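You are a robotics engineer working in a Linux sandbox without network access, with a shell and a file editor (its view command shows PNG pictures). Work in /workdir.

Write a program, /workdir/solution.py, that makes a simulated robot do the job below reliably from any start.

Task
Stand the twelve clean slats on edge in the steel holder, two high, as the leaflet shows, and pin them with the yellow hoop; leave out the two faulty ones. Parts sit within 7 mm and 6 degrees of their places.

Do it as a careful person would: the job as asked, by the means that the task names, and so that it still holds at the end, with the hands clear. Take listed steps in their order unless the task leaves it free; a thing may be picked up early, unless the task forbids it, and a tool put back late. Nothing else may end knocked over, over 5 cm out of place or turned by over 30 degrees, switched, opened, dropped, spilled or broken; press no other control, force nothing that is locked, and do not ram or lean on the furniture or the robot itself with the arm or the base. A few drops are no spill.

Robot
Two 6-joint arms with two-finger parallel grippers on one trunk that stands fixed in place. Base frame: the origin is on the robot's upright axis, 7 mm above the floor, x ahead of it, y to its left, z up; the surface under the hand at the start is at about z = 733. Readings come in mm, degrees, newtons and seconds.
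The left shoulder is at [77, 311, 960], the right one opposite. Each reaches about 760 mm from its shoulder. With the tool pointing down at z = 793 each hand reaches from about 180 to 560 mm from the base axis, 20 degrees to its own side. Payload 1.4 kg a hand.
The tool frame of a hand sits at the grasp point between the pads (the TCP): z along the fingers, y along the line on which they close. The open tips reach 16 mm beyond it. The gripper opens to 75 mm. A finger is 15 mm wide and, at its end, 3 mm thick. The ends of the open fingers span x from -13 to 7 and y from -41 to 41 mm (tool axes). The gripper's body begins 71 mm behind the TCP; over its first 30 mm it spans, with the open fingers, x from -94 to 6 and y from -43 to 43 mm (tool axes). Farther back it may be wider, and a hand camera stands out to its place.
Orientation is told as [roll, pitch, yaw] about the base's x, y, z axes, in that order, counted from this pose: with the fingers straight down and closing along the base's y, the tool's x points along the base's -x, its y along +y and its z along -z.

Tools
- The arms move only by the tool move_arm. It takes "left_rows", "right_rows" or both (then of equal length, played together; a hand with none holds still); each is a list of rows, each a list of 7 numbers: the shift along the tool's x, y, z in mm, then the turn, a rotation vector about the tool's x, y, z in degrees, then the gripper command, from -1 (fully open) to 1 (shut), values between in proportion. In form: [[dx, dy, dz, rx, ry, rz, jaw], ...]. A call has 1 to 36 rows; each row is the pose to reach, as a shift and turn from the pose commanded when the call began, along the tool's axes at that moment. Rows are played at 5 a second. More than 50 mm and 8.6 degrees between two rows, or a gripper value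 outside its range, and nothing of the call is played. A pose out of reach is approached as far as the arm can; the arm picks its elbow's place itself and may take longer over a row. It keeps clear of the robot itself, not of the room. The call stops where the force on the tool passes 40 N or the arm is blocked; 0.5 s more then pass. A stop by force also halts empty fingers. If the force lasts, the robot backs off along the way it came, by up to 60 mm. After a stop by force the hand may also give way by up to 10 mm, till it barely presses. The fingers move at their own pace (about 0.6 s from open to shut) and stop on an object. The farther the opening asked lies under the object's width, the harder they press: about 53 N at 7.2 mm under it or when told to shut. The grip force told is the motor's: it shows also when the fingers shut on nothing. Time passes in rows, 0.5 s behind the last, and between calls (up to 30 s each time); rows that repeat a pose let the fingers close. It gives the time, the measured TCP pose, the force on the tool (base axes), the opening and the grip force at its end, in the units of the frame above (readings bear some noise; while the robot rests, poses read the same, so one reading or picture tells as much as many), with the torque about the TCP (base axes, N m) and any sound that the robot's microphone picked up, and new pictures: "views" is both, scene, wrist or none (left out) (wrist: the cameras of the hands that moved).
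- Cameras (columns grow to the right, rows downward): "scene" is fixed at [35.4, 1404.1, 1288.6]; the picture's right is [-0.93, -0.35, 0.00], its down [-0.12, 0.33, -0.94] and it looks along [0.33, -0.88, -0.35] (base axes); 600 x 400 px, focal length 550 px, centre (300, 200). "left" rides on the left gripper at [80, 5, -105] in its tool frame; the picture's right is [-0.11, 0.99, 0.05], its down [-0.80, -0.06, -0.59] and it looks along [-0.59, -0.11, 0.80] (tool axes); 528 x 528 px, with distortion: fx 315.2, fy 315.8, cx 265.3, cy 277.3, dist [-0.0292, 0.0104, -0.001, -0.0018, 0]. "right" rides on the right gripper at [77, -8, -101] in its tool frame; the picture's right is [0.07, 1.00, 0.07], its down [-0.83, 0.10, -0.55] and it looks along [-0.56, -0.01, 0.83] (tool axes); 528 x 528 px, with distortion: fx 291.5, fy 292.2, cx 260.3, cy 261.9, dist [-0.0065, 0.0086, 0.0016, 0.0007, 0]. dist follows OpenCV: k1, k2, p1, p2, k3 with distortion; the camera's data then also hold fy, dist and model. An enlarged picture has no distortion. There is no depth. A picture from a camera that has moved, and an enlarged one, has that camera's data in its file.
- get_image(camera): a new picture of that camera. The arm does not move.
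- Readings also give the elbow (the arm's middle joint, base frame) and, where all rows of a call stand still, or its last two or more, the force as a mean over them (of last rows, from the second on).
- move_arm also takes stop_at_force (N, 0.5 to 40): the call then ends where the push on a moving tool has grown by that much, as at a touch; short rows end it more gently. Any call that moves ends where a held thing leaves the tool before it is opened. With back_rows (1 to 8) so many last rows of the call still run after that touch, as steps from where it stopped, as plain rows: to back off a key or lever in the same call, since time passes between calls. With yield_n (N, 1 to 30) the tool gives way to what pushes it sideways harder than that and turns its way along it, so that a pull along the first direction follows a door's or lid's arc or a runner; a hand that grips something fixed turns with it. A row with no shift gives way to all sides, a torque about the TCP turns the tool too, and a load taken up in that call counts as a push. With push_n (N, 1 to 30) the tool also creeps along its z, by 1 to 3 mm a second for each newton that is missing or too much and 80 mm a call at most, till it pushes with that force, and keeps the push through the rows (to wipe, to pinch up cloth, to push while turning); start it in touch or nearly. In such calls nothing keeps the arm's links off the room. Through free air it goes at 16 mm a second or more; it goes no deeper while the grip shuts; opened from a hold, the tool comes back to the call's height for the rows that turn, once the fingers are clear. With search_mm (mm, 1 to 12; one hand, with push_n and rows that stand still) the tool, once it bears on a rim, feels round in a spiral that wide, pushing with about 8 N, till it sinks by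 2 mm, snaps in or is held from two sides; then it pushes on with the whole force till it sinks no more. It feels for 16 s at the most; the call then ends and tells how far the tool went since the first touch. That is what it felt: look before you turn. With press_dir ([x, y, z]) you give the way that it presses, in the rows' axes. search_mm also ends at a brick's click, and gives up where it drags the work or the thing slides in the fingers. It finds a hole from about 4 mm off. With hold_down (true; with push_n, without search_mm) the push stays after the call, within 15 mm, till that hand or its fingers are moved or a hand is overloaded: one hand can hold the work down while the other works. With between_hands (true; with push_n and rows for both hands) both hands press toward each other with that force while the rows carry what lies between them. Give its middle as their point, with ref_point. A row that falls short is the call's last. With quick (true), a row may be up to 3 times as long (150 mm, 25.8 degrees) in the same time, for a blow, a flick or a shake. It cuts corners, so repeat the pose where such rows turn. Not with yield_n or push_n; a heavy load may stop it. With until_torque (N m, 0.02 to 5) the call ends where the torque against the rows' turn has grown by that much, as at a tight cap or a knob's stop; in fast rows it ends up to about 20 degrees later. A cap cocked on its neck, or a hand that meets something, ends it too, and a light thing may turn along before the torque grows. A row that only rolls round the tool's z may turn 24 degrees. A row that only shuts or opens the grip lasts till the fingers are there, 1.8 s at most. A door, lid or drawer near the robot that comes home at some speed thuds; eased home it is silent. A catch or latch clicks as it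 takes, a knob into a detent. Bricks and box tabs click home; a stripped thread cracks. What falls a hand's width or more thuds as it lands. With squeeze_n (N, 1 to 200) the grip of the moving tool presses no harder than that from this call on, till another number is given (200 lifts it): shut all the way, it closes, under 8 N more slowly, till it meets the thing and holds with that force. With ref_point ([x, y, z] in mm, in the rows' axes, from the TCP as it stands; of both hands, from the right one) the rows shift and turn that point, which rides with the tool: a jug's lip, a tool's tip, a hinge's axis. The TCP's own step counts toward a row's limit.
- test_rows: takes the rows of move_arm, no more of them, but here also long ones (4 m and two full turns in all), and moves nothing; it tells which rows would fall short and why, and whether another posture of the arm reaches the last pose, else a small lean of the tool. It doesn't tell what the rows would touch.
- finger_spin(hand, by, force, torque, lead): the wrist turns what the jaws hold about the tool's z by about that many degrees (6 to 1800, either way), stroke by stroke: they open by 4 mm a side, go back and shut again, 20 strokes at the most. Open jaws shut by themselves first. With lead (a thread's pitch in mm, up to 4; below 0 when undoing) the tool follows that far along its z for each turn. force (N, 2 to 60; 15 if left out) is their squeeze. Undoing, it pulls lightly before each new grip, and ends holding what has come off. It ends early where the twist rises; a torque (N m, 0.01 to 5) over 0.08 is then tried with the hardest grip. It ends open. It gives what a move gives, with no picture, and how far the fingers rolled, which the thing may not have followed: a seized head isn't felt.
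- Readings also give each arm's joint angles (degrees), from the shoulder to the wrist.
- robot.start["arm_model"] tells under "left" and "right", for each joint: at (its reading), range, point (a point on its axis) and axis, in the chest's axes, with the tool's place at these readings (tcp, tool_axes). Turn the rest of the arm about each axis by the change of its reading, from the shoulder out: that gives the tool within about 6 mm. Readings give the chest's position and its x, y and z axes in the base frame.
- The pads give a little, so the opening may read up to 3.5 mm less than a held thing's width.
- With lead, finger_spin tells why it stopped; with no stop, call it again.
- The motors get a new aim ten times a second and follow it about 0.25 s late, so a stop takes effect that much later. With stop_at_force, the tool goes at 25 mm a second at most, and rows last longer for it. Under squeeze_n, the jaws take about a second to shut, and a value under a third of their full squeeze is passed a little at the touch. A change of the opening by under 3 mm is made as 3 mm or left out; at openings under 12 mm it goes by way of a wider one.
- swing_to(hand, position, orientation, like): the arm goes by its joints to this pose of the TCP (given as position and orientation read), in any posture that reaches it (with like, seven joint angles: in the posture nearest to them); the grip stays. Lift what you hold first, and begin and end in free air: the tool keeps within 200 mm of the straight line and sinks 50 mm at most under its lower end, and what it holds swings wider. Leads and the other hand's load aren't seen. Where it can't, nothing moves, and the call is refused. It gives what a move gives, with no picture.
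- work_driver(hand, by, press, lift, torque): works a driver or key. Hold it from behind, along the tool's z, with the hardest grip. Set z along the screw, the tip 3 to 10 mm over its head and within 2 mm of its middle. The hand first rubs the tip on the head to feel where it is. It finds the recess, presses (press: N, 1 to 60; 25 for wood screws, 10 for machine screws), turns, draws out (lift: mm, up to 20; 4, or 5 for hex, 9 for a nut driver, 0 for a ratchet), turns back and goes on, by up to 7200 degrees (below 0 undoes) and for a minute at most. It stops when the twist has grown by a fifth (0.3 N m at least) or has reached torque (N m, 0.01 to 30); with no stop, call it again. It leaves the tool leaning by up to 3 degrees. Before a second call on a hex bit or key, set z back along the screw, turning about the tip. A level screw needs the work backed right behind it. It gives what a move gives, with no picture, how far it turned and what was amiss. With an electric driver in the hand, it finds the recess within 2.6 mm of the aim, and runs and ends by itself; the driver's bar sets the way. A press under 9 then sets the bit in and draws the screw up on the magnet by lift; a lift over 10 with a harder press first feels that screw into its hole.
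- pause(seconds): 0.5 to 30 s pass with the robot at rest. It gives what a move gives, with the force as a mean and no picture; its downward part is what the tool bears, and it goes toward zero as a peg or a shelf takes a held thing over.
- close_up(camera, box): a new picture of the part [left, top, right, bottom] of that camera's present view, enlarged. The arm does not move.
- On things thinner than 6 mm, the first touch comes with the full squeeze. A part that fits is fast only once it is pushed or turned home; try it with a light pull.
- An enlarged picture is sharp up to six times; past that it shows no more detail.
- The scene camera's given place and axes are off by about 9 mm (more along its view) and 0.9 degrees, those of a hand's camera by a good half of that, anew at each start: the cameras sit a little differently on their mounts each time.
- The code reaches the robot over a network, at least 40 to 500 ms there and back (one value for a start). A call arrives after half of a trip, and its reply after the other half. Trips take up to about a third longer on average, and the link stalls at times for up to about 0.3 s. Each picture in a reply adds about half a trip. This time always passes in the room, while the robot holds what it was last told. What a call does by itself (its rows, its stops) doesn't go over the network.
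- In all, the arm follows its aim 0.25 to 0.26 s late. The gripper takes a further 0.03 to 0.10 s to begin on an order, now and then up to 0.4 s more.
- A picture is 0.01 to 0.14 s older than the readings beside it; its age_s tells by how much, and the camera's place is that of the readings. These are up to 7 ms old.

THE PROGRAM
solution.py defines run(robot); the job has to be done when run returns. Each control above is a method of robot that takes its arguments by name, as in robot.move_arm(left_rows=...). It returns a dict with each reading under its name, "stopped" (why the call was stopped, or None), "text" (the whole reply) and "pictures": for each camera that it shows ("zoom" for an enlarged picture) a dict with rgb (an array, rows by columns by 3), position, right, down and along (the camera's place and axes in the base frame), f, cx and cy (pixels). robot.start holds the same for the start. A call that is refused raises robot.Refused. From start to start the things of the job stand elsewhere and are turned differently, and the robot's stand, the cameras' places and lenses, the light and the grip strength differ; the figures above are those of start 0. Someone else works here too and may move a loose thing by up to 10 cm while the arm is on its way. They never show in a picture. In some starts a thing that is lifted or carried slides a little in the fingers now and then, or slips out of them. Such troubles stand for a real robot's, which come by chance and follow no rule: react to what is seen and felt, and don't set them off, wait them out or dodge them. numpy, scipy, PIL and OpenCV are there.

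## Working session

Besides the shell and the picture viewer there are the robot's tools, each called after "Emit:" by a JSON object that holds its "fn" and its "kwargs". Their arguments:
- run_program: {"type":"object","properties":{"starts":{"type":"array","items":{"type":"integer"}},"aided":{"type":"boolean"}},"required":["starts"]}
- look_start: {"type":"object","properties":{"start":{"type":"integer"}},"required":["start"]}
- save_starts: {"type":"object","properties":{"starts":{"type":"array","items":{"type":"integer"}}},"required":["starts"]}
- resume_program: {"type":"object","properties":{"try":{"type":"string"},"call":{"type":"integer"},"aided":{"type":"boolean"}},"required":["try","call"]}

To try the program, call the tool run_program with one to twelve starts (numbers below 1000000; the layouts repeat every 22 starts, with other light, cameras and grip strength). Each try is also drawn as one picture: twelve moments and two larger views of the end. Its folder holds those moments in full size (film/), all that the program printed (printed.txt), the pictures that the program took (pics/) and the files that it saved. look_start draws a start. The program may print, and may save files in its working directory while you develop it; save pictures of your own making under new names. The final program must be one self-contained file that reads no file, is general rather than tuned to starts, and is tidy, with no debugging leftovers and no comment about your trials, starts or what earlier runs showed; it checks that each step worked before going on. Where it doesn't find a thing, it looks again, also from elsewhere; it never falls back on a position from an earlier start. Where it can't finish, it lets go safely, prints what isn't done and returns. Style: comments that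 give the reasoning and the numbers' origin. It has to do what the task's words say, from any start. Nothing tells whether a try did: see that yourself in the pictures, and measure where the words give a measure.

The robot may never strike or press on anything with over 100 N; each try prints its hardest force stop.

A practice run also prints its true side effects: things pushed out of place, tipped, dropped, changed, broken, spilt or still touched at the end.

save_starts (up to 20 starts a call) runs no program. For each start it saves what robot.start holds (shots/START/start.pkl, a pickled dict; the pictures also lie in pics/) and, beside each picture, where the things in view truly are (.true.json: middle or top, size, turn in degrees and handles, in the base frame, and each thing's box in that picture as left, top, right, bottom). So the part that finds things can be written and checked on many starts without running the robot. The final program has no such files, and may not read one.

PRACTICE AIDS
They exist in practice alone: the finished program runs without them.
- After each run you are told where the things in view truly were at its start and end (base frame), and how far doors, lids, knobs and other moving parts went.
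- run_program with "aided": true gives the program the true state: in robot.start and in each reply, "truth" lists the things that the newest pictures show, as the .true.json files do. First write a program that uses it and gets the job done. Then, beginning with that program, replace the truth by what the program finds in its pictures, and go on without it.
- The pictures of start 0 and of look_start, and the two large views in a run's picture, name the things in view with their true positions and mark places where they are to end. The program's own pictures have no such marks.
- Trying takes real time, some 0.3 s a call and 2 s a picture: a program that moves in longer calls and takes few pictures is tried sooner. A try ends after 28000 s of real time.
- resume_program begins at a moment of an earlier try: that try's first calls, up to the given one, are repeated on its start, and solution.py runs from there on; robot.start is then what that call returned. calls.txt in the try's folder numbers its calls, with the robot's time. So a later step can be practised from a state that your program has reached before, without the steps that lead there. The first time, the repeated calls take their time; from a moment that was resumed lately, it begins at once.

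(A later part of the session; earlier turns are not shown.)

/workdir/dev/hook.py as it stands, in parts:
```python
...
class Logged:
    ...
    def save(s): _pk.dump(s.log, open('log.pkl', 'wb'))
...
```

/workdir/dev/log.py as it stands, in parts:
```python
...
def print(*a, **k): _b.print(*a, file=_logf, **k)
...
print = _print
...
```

Emit:
{"fn": "run_program", "kwargs": {"starts": [484000,506005,528008,572010,594011,616012,638013,682016,704017,726019]}}

```text
start 484000: the program ran to its end; ended at 940 s after 508 calls; force stops 0; side effects: none; picture: runs/042_start484000/film.png
truly, at the start (base frame, mm): clean slat middle [461.0, 176.0, 742.0], turned -7.0 degrees; clean slat middle [492.0, 266.0, 742.0], turned 3.0 degrees; clean slat middle [518.0, 409.0, 742.0], turned -7.0 degrees; clean slat middle [572.0, 521.0, 742.0], turned 2.0 degrees; clean slat middle [533.0, 618.0, 742.0], turned 1.0 degrees; clean slat middle [414.0, -125.0, 742.0], turned -5.0 degrees; clean slat middle [357.0, -212.0, 742.0], turned 7.0 degrees; clean slat middle [356.0, -304.0, 742.0], turned -3.0 degrees; clean slat middle [390.0, -490.0, 742.0], turned -24.0 degrees; clean slat middle [319.0, -574.0, 742.0], turned -15.0 degrees; clean slat middle [697.0, 283.0, 742.0], turned -93.0 degrees; clean slat middle [631.0, -150.0, 742.0], turned 79.0 degrees; yellow keeper hoop middle [444.0, 128.0, 816.0], turned -99.0 degrees; blue-grey slat middle [474.0, 351.0, 742.0], turned -8.0 degrees; knot-ridden slat middle [382.0, -380.0, 742.0], turned -9.0 degrees
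truly, at the end (base frame, mm): clean slat middle [420.0, -43.0, 784.0], turned -9.0 degrees; clean slat middle [426.0, -7.0, 827.0], turned -9.0 degrees; clean slat middle [423.0, -25.0, 827.0], turned -9.0 degrees; clean slat middle [434.0, 47.0, 784.0], turned -9.0 degrees; clean slat middle [431.0, 29.0, 827.0], turned -9.0 degrees; clean slat middle [428.0, 11.0, 827.0], turned -9.0 degrees; clean slat middle [420.0, -43.0, 827.0], turned -9.0 degrees; clean slat middle [433.0, 47.0, 827.0], turned 171.0 degrees; yellow keeper hoop middle [418.0, -58.0, 817.0], turned -99.0 degrees; knot-ridden slat middle [382.0, -380.0, 742.0], turned -9.0 degrees; blue-grey slat middle [475.0, 351.0, 742.0], turned -8.0 degrees
Done: twelve slats stand in the holder, pinned.

start 506005: the program ran to its end; ended at 1246 s after 542 calls; force stops 0; side effects: none; picture: runs/042_start506005/film.png
truly, at the start (base frame, mm): clean slat middle [453.0, 290.0, 749.0], turned 1.0 degrees; clean slat middle [455.0, 370.0, 749.0], turned 3.0 degrees; clean slat middle [454.0, 517.0, 749.0], turned -2.0 degrees; clean slat middle [458.0, 632.0, 749.0], turned -2.0 degrees; clean slat middle [433.0, 733.0, 749.0], turned -175.0 degrees; clean slat middle [444.0, -45.0, 749.0], turned -1.0 degrees; clean slat middle [442.0, -124.0, 749.0], turned -2.0 degrees; clean slat middle [456.0, -206.0, 749.0], turned -8.0 degrees; clean slat middle [447.0, -382.0, 749.0], turned 0.0 degrees; clean slat middle [505.0, -470.0, 749.0], turned 11.0 degrees; clean slat middle [673.0, 376.0, 749.0], turned -83.0 degrees; clean slat middle [705.0, -200.0, 749.0], turned -87.0 degrees; yellow keeper hoop middle [462.0, 211.0, 830.0], turned -88.0 degrees; knot-ridden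 slat middle [500.0, -300.0, 749.0], turned -2.0 degrees; blue-grey slat middle [451.0, 436.0, 749.0], turned 2.0 degrees
truly, at the end (base frame, mm): clean slat middle [466.0, 34.0, 794.0], turned 2.0 degrees; clean slat middle [465.0, 74.0, 842.0], turned 2.0 degrees; clean slat middle [465.0, 54.0, 842.0], turned -178.0 degrees; clean slat middle [463.0, 135.0, 794.0], turned 2.0 degrees; clean slat middle [462.0, 135.0, 842.0], turned 2.0 degrees; clean slat middle [463.0, 115.0, 842.0], turned 2.0 degrees; clean slat middle [466.0, 34.0, 842.0], turned -178.0 degrees; clean slat middle [464.0, 94.0, 842.0], turned 2.0 degrees; yellow keeper hoop middle [466.0, 18.0, 831.0], turned -88.0 degrees; blue-grey slat middle [450.0, 434.0, 749.0], turned 2.0 degrees; knot-ridden slat middle [501.0, -300.0, 749.0], turned -2.0 degrees
Done: twelve slats stand in the holder, pinned.

start 528008: the program ran to its end; ended at 1085 s after 519 calls; force stops 0; side effects: none; picture: runs/042_start528008/film.png
truly, at the start (base frame, mm): clean slat middle [434.0, 267.0, 758.0], turned 8.0 degrees; clean slat middle [458.0, 342.0, 758.0], turned 8.0 degrees; clean slat middle [424.0, 503.0, 758.0], turned 6.0 degrees; clean slat middle [396.0, 596.0, 758.0], turned 8.0 degrees; clean slat middle [558.0, 752.0, 758.0], turned -171.0 degrees; clean slat middle [516.0, -65.0, 758.0], turned 15.0 degrees; clean slat middle [522.0, -154.0, 758.0], turned 8.0 degrees; clean slat middle [489.0, -228.0, 758.0], turned 8.0 degrees; clean slat middle [495.0, -398.0, 758.0], turned 3.0 degrees; clean slat middle [704.0, -461.0, 758.0], turned 20.0 degrees; clean slat middle [718.0, 501.0, 758.0], turned 84.0 degrees; clean slat middle [738.0, -209.0,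 758.0], turned -80.0 degrees; yellow keeper hoop middle [457.0, 200.0, 838.0], turned -84.0 degrees; knot-ridden slat middle [528.0, -307.0, 758.0], turned 6.0 degrees; blue-grey slat middle [429.0, 418.0, 758.0], turned 10.0 degrees
truly, at the end (base frame, mm): clean slat middle [476.0, 24.0, 803.0], turned 7.0 degrees; clean slat middle [472.0, 64.0, 850.0], turned 6.0 degrees; clean slat middle [474.0, 45.0, 850.0], turned -174.0 degrees; clean slat middle [464.0, 123.0, 850.0], turned 6.0 degrees; clean slat middle [467.0, 104.0, 850.0], turned 6.0 degrees; clean slat middle [475.0, 25.0, 850.0], turned -174.0 degrees; clean slat middle [469.0, 84.0, 850.0], turned -174.0 degrees; yellow keeper hoop middle [478.0, 9.0, 839.0], turned -84.0 degrees; blue-grey slat middle [429.0, 418.0, 758.0], turned 10.0 degrees; knot-ridden slat middle [527.0, -305.0, 758.0], turned 5.0 degrees
Done: twelve slats stand in the holder, pinned.

start 572010: the program ran to its end; ended at 1012 s after 475 calls; force stops 0; side effects: none; picture: runs/042_start572010/film.png
truly, at the start (base frame, mm): clean slat middle [416.0, 148.0, 740.0], turned 1.0 degrees; clean slat middle [463.0, 250.0, 740.0], turned -2.0 degrees; clean slat middle [410.0, 392.0, 740.0], turned 5.0 degrees; clean slat middle [435.0, 480.0, 740.0], turned 6.0 degrees; clean slat middle [464.0, 602.0, 740.0], turned 162.0 degrees; clean slat middle [440.0, -174.0, 740.0], turned 0.0 degrees; clean slat middle [374.0, -258.0, 740.0], turned -3.0 degrees; clean slat middle [368.0, -331.0, 740.0], turned -4.0 degrees; clean slat middle [374.0, -492.0, 740.0], turned 0.0 degrees; clean slat middle [426.0, -613.0, 740.0], turned -178.0 degrees; clean slat middle [697.0, 458.0, 740.0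], turned 63.0 degrees; clean slat middle [645.0, -233.0, 740.0], turned -87.0 degrees; yellow keeper hoop middle [429.0, 90.0, 816.0], turned -92.0 degrees; blue-grey slat middle [434.0, 315.0, 740.0], turned -2.0 degrees; knot-ridden slat middle [420.0, -420.0, 740.0], turned 3.0 degrees
truly, at the end (base frame, mm): clean slat middle [424.0, -46.0, 783.0], turned -2.0 degrees; clean slat middle [423.0, -65.0, 783.0], turned -2.0 degrees; clean slat middle [422.0, -84.0, 783.0], turned -2.0 degrees; clean slat middle [424.0, -46.0, 828.0], turned -2.0 degrees; clean slat middle [423.0, -65.0, 828.0], turned 178.0 degrees; clean slat middle [426.0, 11.0, 783.0], turned -2.0 degrees; clean slat middle [425.0, -8.0, 783.0], turned -2.0 degrees; clean slat middle [423.0, -27.0, 783.0], turned -2.0 degrees; clean slat middle [426.0, 11.0, 828.0], turned -2.0 degrees; clean slat middle [425.0, -8.0, 828.0], turned 178.0 degrees; clean slat middle [422.0, -84.0, 828.0], turned -2.0 degrees; clean slat middle [424.0, -27.0, 828.0], turned -2.0 degrees; yellow keeper hoop middle [421.0, -102.0, 817.0], turned -92.0 degrees; knot-ridden slat middle [420.0, -420.0, 740.0], turned 3.0 degrees; blue-grey slat middle [434.0, 315.0, 740.0], turned -2.0 degrees
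Done: twelve slats stand in the holder, pinned.

start 594011: the program ran to its end; ended at 1053 s after 491 calls; force stops 0; side effects: none; picture: runs/042_start594011/film.png
truly, at the start (base frame, mm): clean slat middle [419.0, 233.0, 755.0], turned 7.0 degrees; clean slat middle [436.0, 311.0, 755.0], turned 4.0 degrees; clean slat middle [433.0, 469.0, 755.0], turned -2.0 degrees; clean slat middle [435.0, 538.0, 755.0], turned -3.0 degrees; clean slat middle [456.0, 671.0, 755.0], turned 2.0 degrees; clean slat middle [422.0, -94.0, 755.0], turned 0.0 degrees; clean slat middle [435.0, -180.0, 755.0], turned -6.0 degrees; clean slat middle [435.0, -263.0, 755.0], turned -6.0 degrees; clean slat middle [555.0, -447.0, 755.0], turned -7.0 degrees; clean slat middle [546.0, -569.0, 755.0], turned 169.0 degrees; clean slat middle [672.0, 328.0, 755.0], turned -87.0 degrees; clean slat middle [744.0, -232.0, 755.0], turned -87.0 degrees; yellow keeper hoop middle [432.0, 170.0, 837.0], turned -90.0 degrees; knot-ridden slat middle [432.0, -346.0, 755.0], turned -8.0 degrees; blue-grey slat middle [429.0, 395.0, 755.0], turned 1.0 degrees
truly, at the end (base frame, mm): clean slat middle [431.0, 33.0, 801.0], turned 0.0 degrees; clean slat middle [431.0, 13.0, 801.0], turned 0.0 degrees; clean slat middle [431.0, -8.0, 801.0], turned 0.0 degrees; clean slat middle [431.0, 33.0, 849.0], turned 0.0 degrees; clean slat middle [431.0, 13.0, 849.0], turned 0.0 degrees; clean slat middle [431.0, 94.0, 801.0], turned 0.0 degrees; clean slat middle [431.0, 74.0, 801.0], turned 0.0 degrees; clean slat middle [431.0, 53.0, 801.0], turned 0.0 degrees; clean slat middle [431.0, 94.0, 849.0], turned 0.0 degrees; clean slat middle [431.0, 74.0, 849.0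], turned 180.0 degrees; clean slat middle [431.0, -7.0, 849.0], turned 180.0 degrees; clean slat middle [431.0, 54.0, 849.0], turned 180.0 degrees; yellow keeper hoop middle [431.0, -24.0, 838.0], turned -90.0 degrees; knot-ridden slat middle [432.0, -346.0, 755.0], turned -8.0 degrees; blue-grey slat middle [432.0, 396.0, 755.0], turned 0.0 degrees
Done: twelve slats stand in the holder, pinned.

start 616012: the program ran to its end; ended at 896 s after 479 calls; force stops 0; side effects: none; picture: runs/042_start616012/film.png
truly, at the start (base frame, mm): clean slat middle [371.0, 259.0, 755.0], turned 13.0 degrees; clean slat middle [388.0, 331.0, 755.0], turned 11.0 degrees; clean slat middle [367.0, 489.0, 755.0], turned 12.0 degrees; clean slat middle [375.0, 706.0, 755.0], turned -163.0 degrees; clean slat middle [318.0, 584.0, 755.0], turned 29.0 degrees; clean slat middle [487.0, -75.0, 755.0], turned 11.0 degrees; clean slat middle [505.0, -151.0, 755.0], turned 9.0 degrees; clean slat middle [489.0, -230.0, 755.0], turned 13.0 degrees; clean slat middle [548.0, -384.0, 755.0], turned 14.0 degrees; clean slat middle [646.0, -485.0, 755.0], turned 1.0 degrees; clean slat middle [583.0, 430.0, 755.0], turned -78.0 degrees; clean slat middle [721.0, -149.0, 755.0], turned -72.0 degrees; yellow keeper hoop middle [431.0, 195.0, 832.0], turned -76.0 degrees; blue-grey slat middle [377.0, 413.0, 755.0], turned 13.0 degrees; knot-ridden slat middle [566.0, -304.0, 755.0], turned 14.0 degrees
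truly, at the end (base frame, mm): clean slat middle [463.0, 62.0, 798.0], turned 14.0 degrees; clean slat middle [468.0, 43.0, 798.0], turned 14.0 degrees; clean slat middle [472.0, 24.0, 798.0], turned 14.0 degrees; clean slat middle [472.0, 24.0, 844.0], turned -166.0 degrees; clean slat middle [468.0, 43.0, 844.0], turned 14.0 degrees; clean slat middle [450.0, 118.0, 798.0], turned 14.0 degrees; clean slat middle [454.0, 99.0, 798.0], turned 14.0 degrees; clean slat middle [459.0, 80.0, 798.0], turned 14.0 degrees; clean slat middle [449.0, 118.0, 844.0], turned 14.0 degrees; clean slat middle [454.0, 99.0, 844.0], turned 14.0 degrees; clean slat middle [463.0, 62.0, 844.0], turned 14.0 degrees; clean slat middle [459.0, 80.0, 844.0], turned 14.0 degrees; yellow keeper hoop middle [476.0, 9.0, 833.0], turned -76.0 degrees; blue-grey slat middle [377.0, 413.0, 755.0], turned 13.0 degrees; knot-ridden slat middle [565.0, -306.0, 755.0], turned 14.0 degrees
Done: twelve slats stand in the holder, pinned.

start 638013: the program ran to its end; ended at 1046 s after 484 calls; force stops 0; side effects: none; picture: runs/042_start638013/film.png
truly, at the start (base frame, mm): clean slat middle [501.0, 124.0, 740.0], turned 0.0 degrees; clean slat middle [540.0, 189.0, 740.0], turned 1.0 degrees; clean slat middle [528.0, 343.0, 740.0], turned -7.0 degrees; clean slat middle [522.0, 430.0, 740.0], turned 2.0 degrees; clean slat middle [553.0, 565.0, 740.0], turned -21.0 degrees; clean slat middle [475.0, -224.0, 740.0], turned -16.0 degrees; clean slat middle [458.0, -305.0, 740.0], turned -11.0 degrees; clean slat middle [456.0, -378.0, 740.0], turned -8.0 degrees; clean slat middle [475.0, -563.0, 740.0], turned -14.0 degrees; clean slat middle [445.0, -688.0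, 740.0], turned 159.0 degrees; clean slat middle [747.0, 213.0, 740.0], turned -102.0 degrees; clean slat middle [684.0, -309.0, 740.0], turned -99.0 degrees; yellow keeper hoop middle [495.0, 50.0, 819.0], turned -98.0 degrees; knot-ridden slat middle [432.0, -462.0, 740.0], turned -12.0 degrees; blue-grey slat middle [524.0, 273.0, 740.0], turned -8.0 degrees
truly, at the end (base frame, mm): clean slat middle [475.0, -86.0, 785.0], turned -8.0 degrees; clean slat middle [472.0, -105.0, 785.0], turned -8.0 degrees; clean slat middle [469.0, -125.0, 785.0], turned -8.0 degrees; clean slat middle [475.0, -85.0, 831.0], turned -8.0 degrees; clean slat middle [472.0, -104.0, 831.0], turned -8.0 degrees; clean slat middle [483.0, -27.0, 785.0], turned -8.0 degrees; clean slat middle [481.0, -47.0, 785.0], turned -8.0 degrees; clean slat middle [478.0, -66.0, 785.0], turned -8.0 degrees; clean slat middle [484.0, -27.0, 831.0], turned -8.0 degrees; clean slat middle [480.0, -47.0, 831.0], turned 172.0 degrees; clean slat middle [469.0, -124.0, 831.0], turned -8.0 degrees; clean slat middle [478.0, -66.0, 831.0], turned -8.0 degrees; yellow keeper hoop middle [467.0, -140.0, 820.0], turned -98.0 degrees; knot-ridden slat middle [432.0, -462.0, 740.0], turned -12.0 degrees; blue-grey slat middle [524.0, 271.0, 740.0], turned -8.0 degrees
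Done: twelve slats stand in the holder, pinned.

start 682016: the program ran to its end; ended at 1029 s after 521 calls; force stops 0; side effects: none; picture: runs/042_start682016/film.png
truly, at the start (base frame, mm): clean slat middle [421.0, 231.0, 753.0], turned 11.0 degrees; clean slat middle [438.0, 309.0, 753.0], turned 8.0 degrees; clean slat middle [439.0, 457.0, 753.0], turned 3.0 degrees; clean slat middle [386.0, 523.0, 753.0], turned 0.0 degrees; clean slat middle [356.0, 627.0, 753.0], turned -7.0 degrees; clean slat middle [516.0, -101.0, 753.0], turned 9.0 degrees; clean slat middle [508.0, -211.0, 753.0], turned 9.0 degrees; clean slat middle [531.0, -279.0, 753.0], turned 11.0 degrees; clean slat middle [554.0, -455.0, 753.0], turned 2.0 degrees; clean slat middle [626.0, -551.0, 753.0], turned 15.0 degrees; clean slat middle [686.0, 389.0, 753.0], turned -92.0 degrees; clean slat middle [736.0, -67.0, 753.0], turned -77.0 degrees; yellow keeper hoop middle [464.0, 155.0, 830.0], turned -82.0 degrees; blue-grey slat middle [428.0, 377.0, 753.0], turned 9.0 degrees; knot-ridden slat middle [554.0, -353.0, 753.0], turned 6.0 degrees
truly, at the end (base frame, mm): clean slat middle [490.0, -18.0, 796.0], turned 8.0 degrees; clean slat middle [485.0, 20.0, 841.0], turned 8.0 degrees; clean slat middle [487.0, 1.0, 841.0], turned 8.0 degrees; clean slat middle [476.0, 77.0, 796.0], turned 8.0 degrees; clean slat middle [476.0, 77.0, 841.0], turned 8.0 degrees; clean slat middle [479.0, 58.0, 841.0], turned 8.0 degrees; clean slat middle [490.0, -17.0, 841.0], turned 8.0 degrees; clean slat middle [482.0, 39.0, 841.0], turned 8.0 degrees; yellow keeper hoop middle [493.0, -33.0, 831.0], turned -82.0 degrees; blue-grey slat middle [426.0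, 378.0, 753.0], turned 10.0 degrees; knot-ridden slat middle [554.0, -354.0, 753.0], turned 6.0 degrees
Done: twelve slats stand in the holder, pinned.

start 704017: the program ran to its end; ended at 1024 s after 487 calls; force stops 0; side effects: none; picture: runs/042_start704017/film.png
truly, at the start (base frame, mm): clean slat middle [481.0, 201.0, 757.0], turned -11.0 degrees; clean slat middle [474.0, 274.0, 757.0], turned -7.0 degrees; clean slat middle [520.0, 424.0, 757.0], turned -4.0 degrees; clean slat middle [571.0, 501.0, 757.0], turned -4.0 degrees; clean slat middle [519.0, 628.0, 757.0], turned 7.0 degrees; clean slat middle [410.0, -166.0, 757.0], turned -16.0 degrees; clean slat middle [393.0, -249.0, 757.0], turned -10.0 degrees; clean slat middle [352.0, -309.0, 757.0], turned -8.0 degrees; clean slat middle [342.0, -465.0, 757.0], turned -5.0 degrees; clean slat middle [455.0, -613.0, 757.0], turned 147.0 degrees; clean slat middle [704.0, 222.0, 757.0], turned -105.0 degrees; clean slat middle [630.0, -223.0, 757.0], turned -92.0 degrees; yellow keeper hoop middle [452.0, 115.0, 833.0], turned -99.0 degrees; knot-ridden slat middle [387.0, -388.0, 757.0], turned -8.0 degrees; blue-grey slat middle [483.0, 338.0, 757.0], turned -8.0 degrees
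truly, at the end (base frame, mm): clean slat middle [426.0, -58.0, 800.0], turned -9.0 degrees; clean slat middle [432.0, -20.0, 845.0], turned -9.0 degrees; clean slat middle [429.0, -39.0, 845.0], turned -9.0 degrees; clean slat middle [441.0, 36.0, 800.0], turned -9.0 degrees; clean slat middle [438.0, 17.0, 800.0], turned -9.0 degrees; clean slat middle [435.0, -1.0, 800.0], turned -9.0 degrees; clean slat middle [438.0, 17.0, 845.0], turned -9.0 degrees; clean slat middle [435.0, -1.0, 845.0], turned 171.0 degrees; clean slat middle [426.0, -58.0, 845.0], turned -9.0 degrees; clean slat middle [441.0, 36.0, 845.0], turned -9.0 degrees; yellow keeper hoop middle [424.0, -73.0, 834.0], turned -99.0 degrees; knot-ridden slat middle [387.0, -388.0, 757.0], turned -8.0 degrees; blue-grey slat middle [469.0, 342.0, 757.0], turned -8.0 degrees
Done: twelve slats stand in the holder, pinned.

start 726019: the program ran to its end; ended at 959 s after 478 calls; force stops 0; side effects: none; picture: runs/042_start726019/film.png
truly, at the start (base frame, mm): clean slat middle [436.0, 248.0, 757.0], turned -7.0 degrees; clean slat middle [462.0, 319.0, 757.0], turned -5.0 degrees; clean slat middle [419.0, 473.0, 757.0], turned 3.0 degrees; clean slat middle [415.0, 540.0, 757.0], turned 1.0 degrees; clean slat middle [581.0, 682.0, 757.0], turned 5.0 degrees; clean slat middle [462.0, -85.0, 757.0], turned 8.0 degrees; clean slat middle [472.0, -169.0, 757.0], turned 8.0 degrees; clean slat middle [447.0, -261.0, 757.0], turned 1.0 degrees; clean slat middle [519.0, -405.0, 757.0], turned 8.0 degrees; clean slat middle [534.0, -520.0, 757.0], turned 7.0 degrees; clean slat middle [653.0, 392.0, 757.0], turned -81.0 degrees; clean slat middle [756.0, -304.0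, 757.0], turned -103.0 degrees; yellow keeper hoop middle [438.0, 180.0, 832.0], turned -89.0 degrees; blue-grey slat middle [431.0, 405.0, 757.0], turned 2.0 degrees; knot-ridden slat middle [458.0, -332.0, 757.0], turned 0.0 degrees
truly, at the end (base frame, mm): clean slat middle [441.0, 6.0, 799.0], turned 1.0 degrees; clean slat middle [441.0, 44.0, 843.0], turned 1.0 degrees; clean slat middle [441.0, 25.0, 843.0], turned 1.0 degrees; clean slat middle [440.0, 100.0, 799.0], turned 1.0 degrees; clean slat middle [440.0, 100.0, 843.0], turned 1.0 degrees; clean slat middle [440.0, 81.0, 843.0], turned 1.0 degrees; clean slat middle [441.0, 7.0, 843.0], turned -179.0 degrees; clean slat middle [441.0, 62.0, 843.0], turned -179.0 degrees; yellow keeper hoop middle [442.0, -9.0, 833.0], turned -89.0 degrees; blue-grey slat middle [433.0, 405.0, 757.0], turned 2.0 degrees; knot-ridden slat middle [457.0, -332.0, 757.0], turned 0.0 degrees
Done: twelve slats stand in the holder, pinned.
```

```bash
cd /workdir && ls runs/042_start484000/film && python3 - <<'E'
import glob
from PIL import Image, ImageDraw
tiles=[]
for d in sorted(glob.glob('runs/042_*')):
    fs=sorted(glob.glob(d+'/film/*.png'))
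    print(d,[f.split('/')[-1] for f in fs][-3:], Image.open(fs[-1]).size)
E
md5sum solution.py runs/042_start484000/solution.py; cat runs/042_*/printed.txt | sort | uniq -c
```

```text
00_0s.png
01_42s.png
02_72s.png
03_112s.png
04_155s.png
05_225s.png
06_286s.png
07_399s.png
08_496s.png
09_683s.png
10_803s.png
11_940s.png
runs/042_start484000 ['09_683s.png', '10_803s.png', '11_940s.png'] (640, 400)
runs/042_start506005 ['09_916s.png', '10_1074s.png', '11_1246s.png'] (640, 400)
runs/042_start528008 ['09_823s.png', '10_967s.png', '11_1085s.png'] (640, 400)
runs/042_start572010 ['09_801s.png', '10_893s.png', '11_1012s.png'] (640, 400)
runs/042_start594011 ['09_832s.png', '10_926s.png', '11_1053s.png'] (640, 400)
runs/042_start616012 ['09_614s.png', '10_810s.png', '11_896s.png'] (640, 400)
runs/042_start638013 ['09_811s.png', '10_903s.png', '11_1046s.png'] (640, 400)
runs/042_start682016 ['09_799s.png', '10_890s.png', '11_1029s.png'] (640, 400)
runs/042_start704017 ['09_809s.png', '10_901s.png', '11_1024s.png'] (640, 400)
runs/042_start726019 ['09_768s.png', '10_853s.png', '11_959s.png'] (640, 400)
b38a1047684d0cc67b4be9c580245433  solution.py
b38a1047684d0cc67b4be9c580245433  runs/042_start484000/solution.py
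     10 Done: twelve slats stand in the holder, pinned.
```

```bash
cd /workdir && python3 - <<'E'
import glob
from PIL import Image, ImageDraw
ds=sorted(glob.glob('runs/042_*'))
W=Image.new('RGB',(5*380,2*380+2*300))
for i,d in enumerate(ds):
    ps=sorted(glob.glob(d+'/pics/*zoom*.png'))
    im=Image.open(ps[-1]).convert('RGB').resize((380,380))
    ImageDraw.Draw(im).text((4,4),d[-6:],fill=(255,255,0))
    f=Image.open(sorted(glob.glob(d+'/film/*.png'))[-1]).convert('RGB').crop((200,90,453,290)).resize((380,300),Image.LANCZOS)
    r,c=divmod(i,5)
    W.paste(im,(c*380,r*680)); W.paste(f,(c*380,r*680+380))
W.save('end042.png')
E
```

```text
(no output)
```

View /workdir/end042.png

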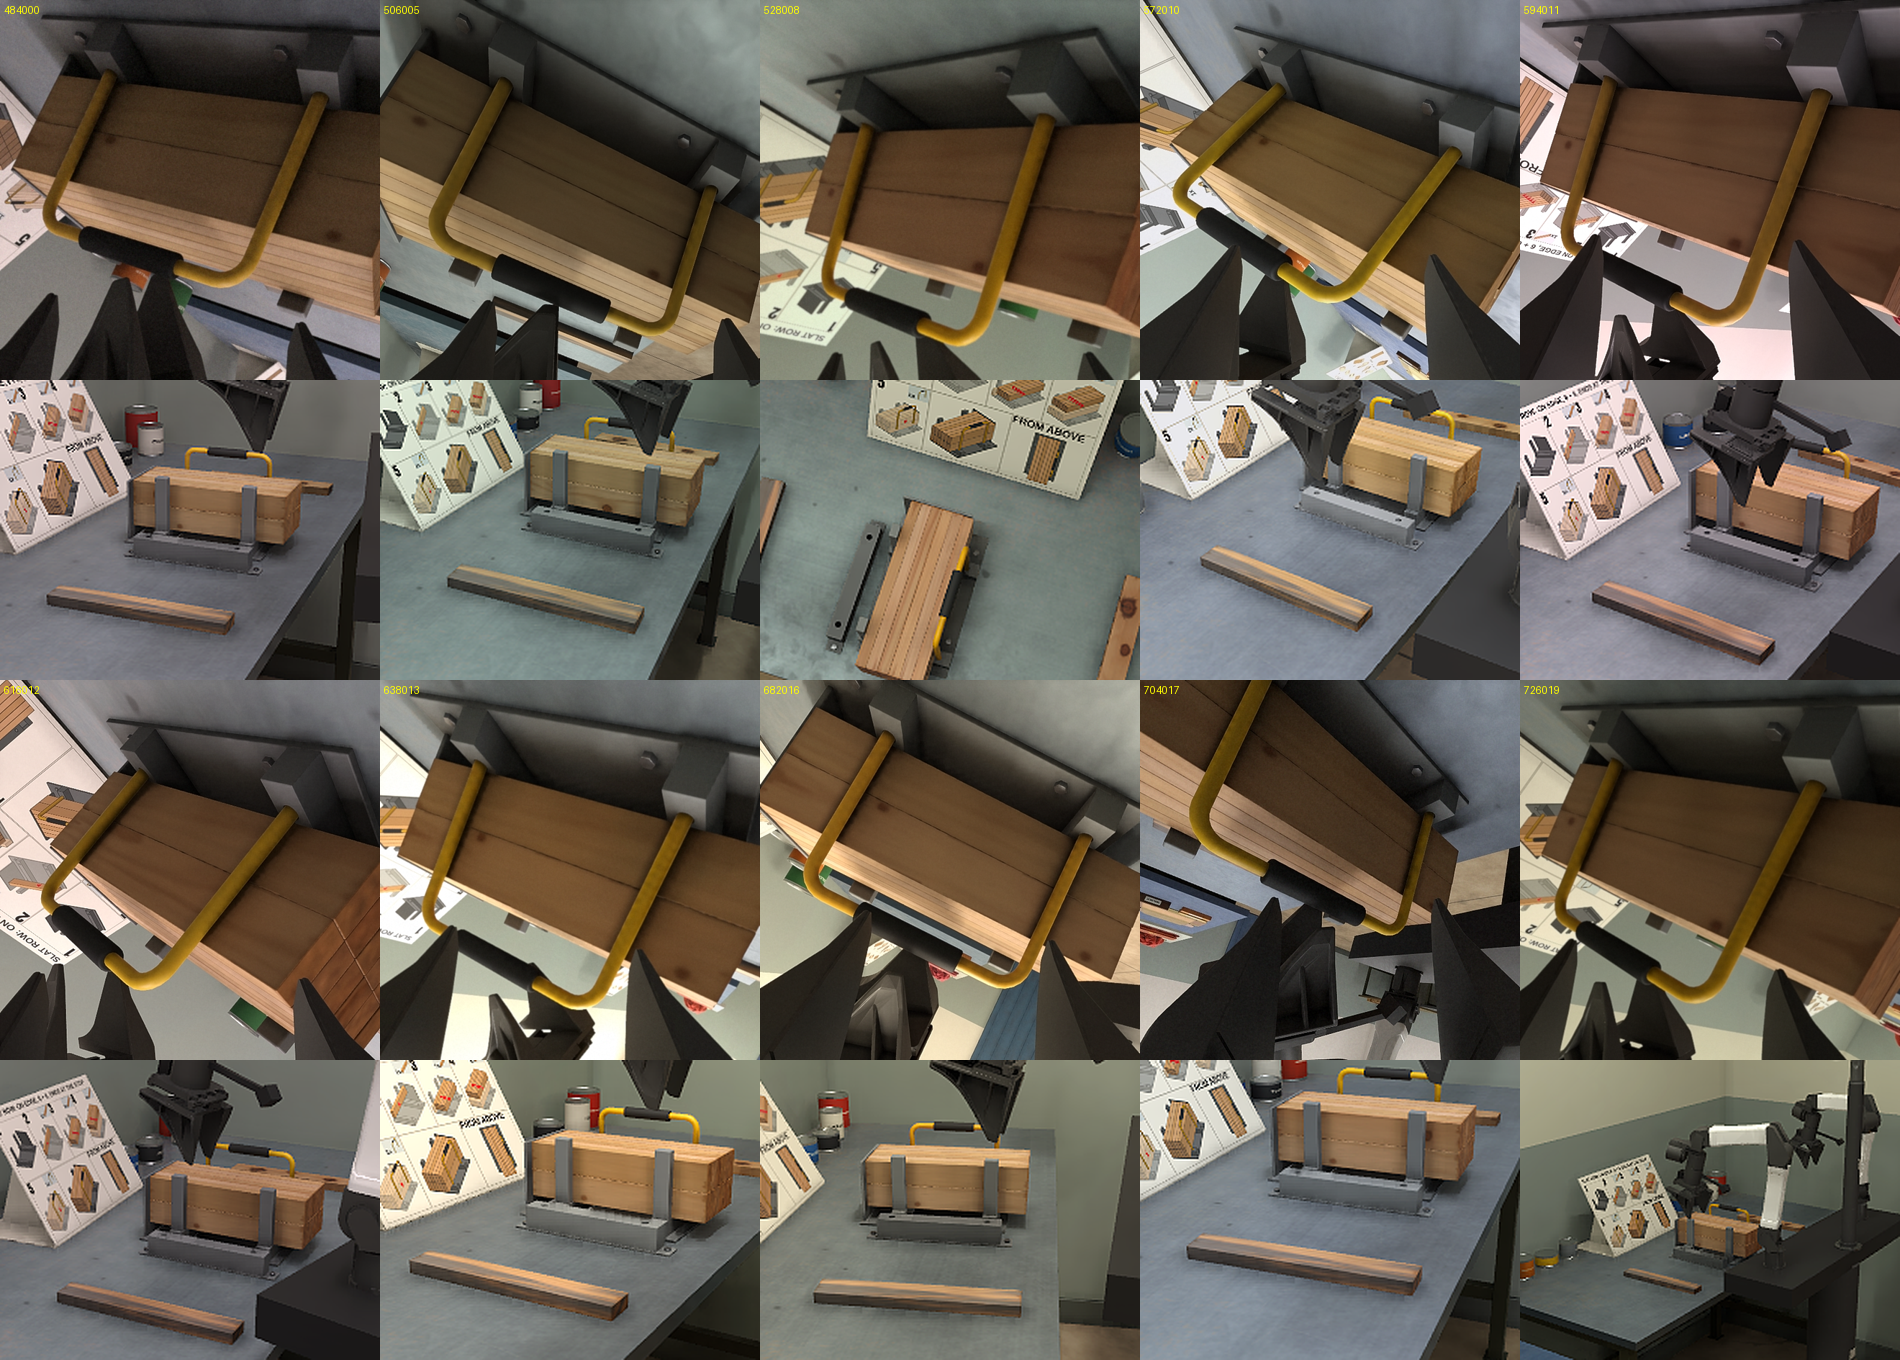

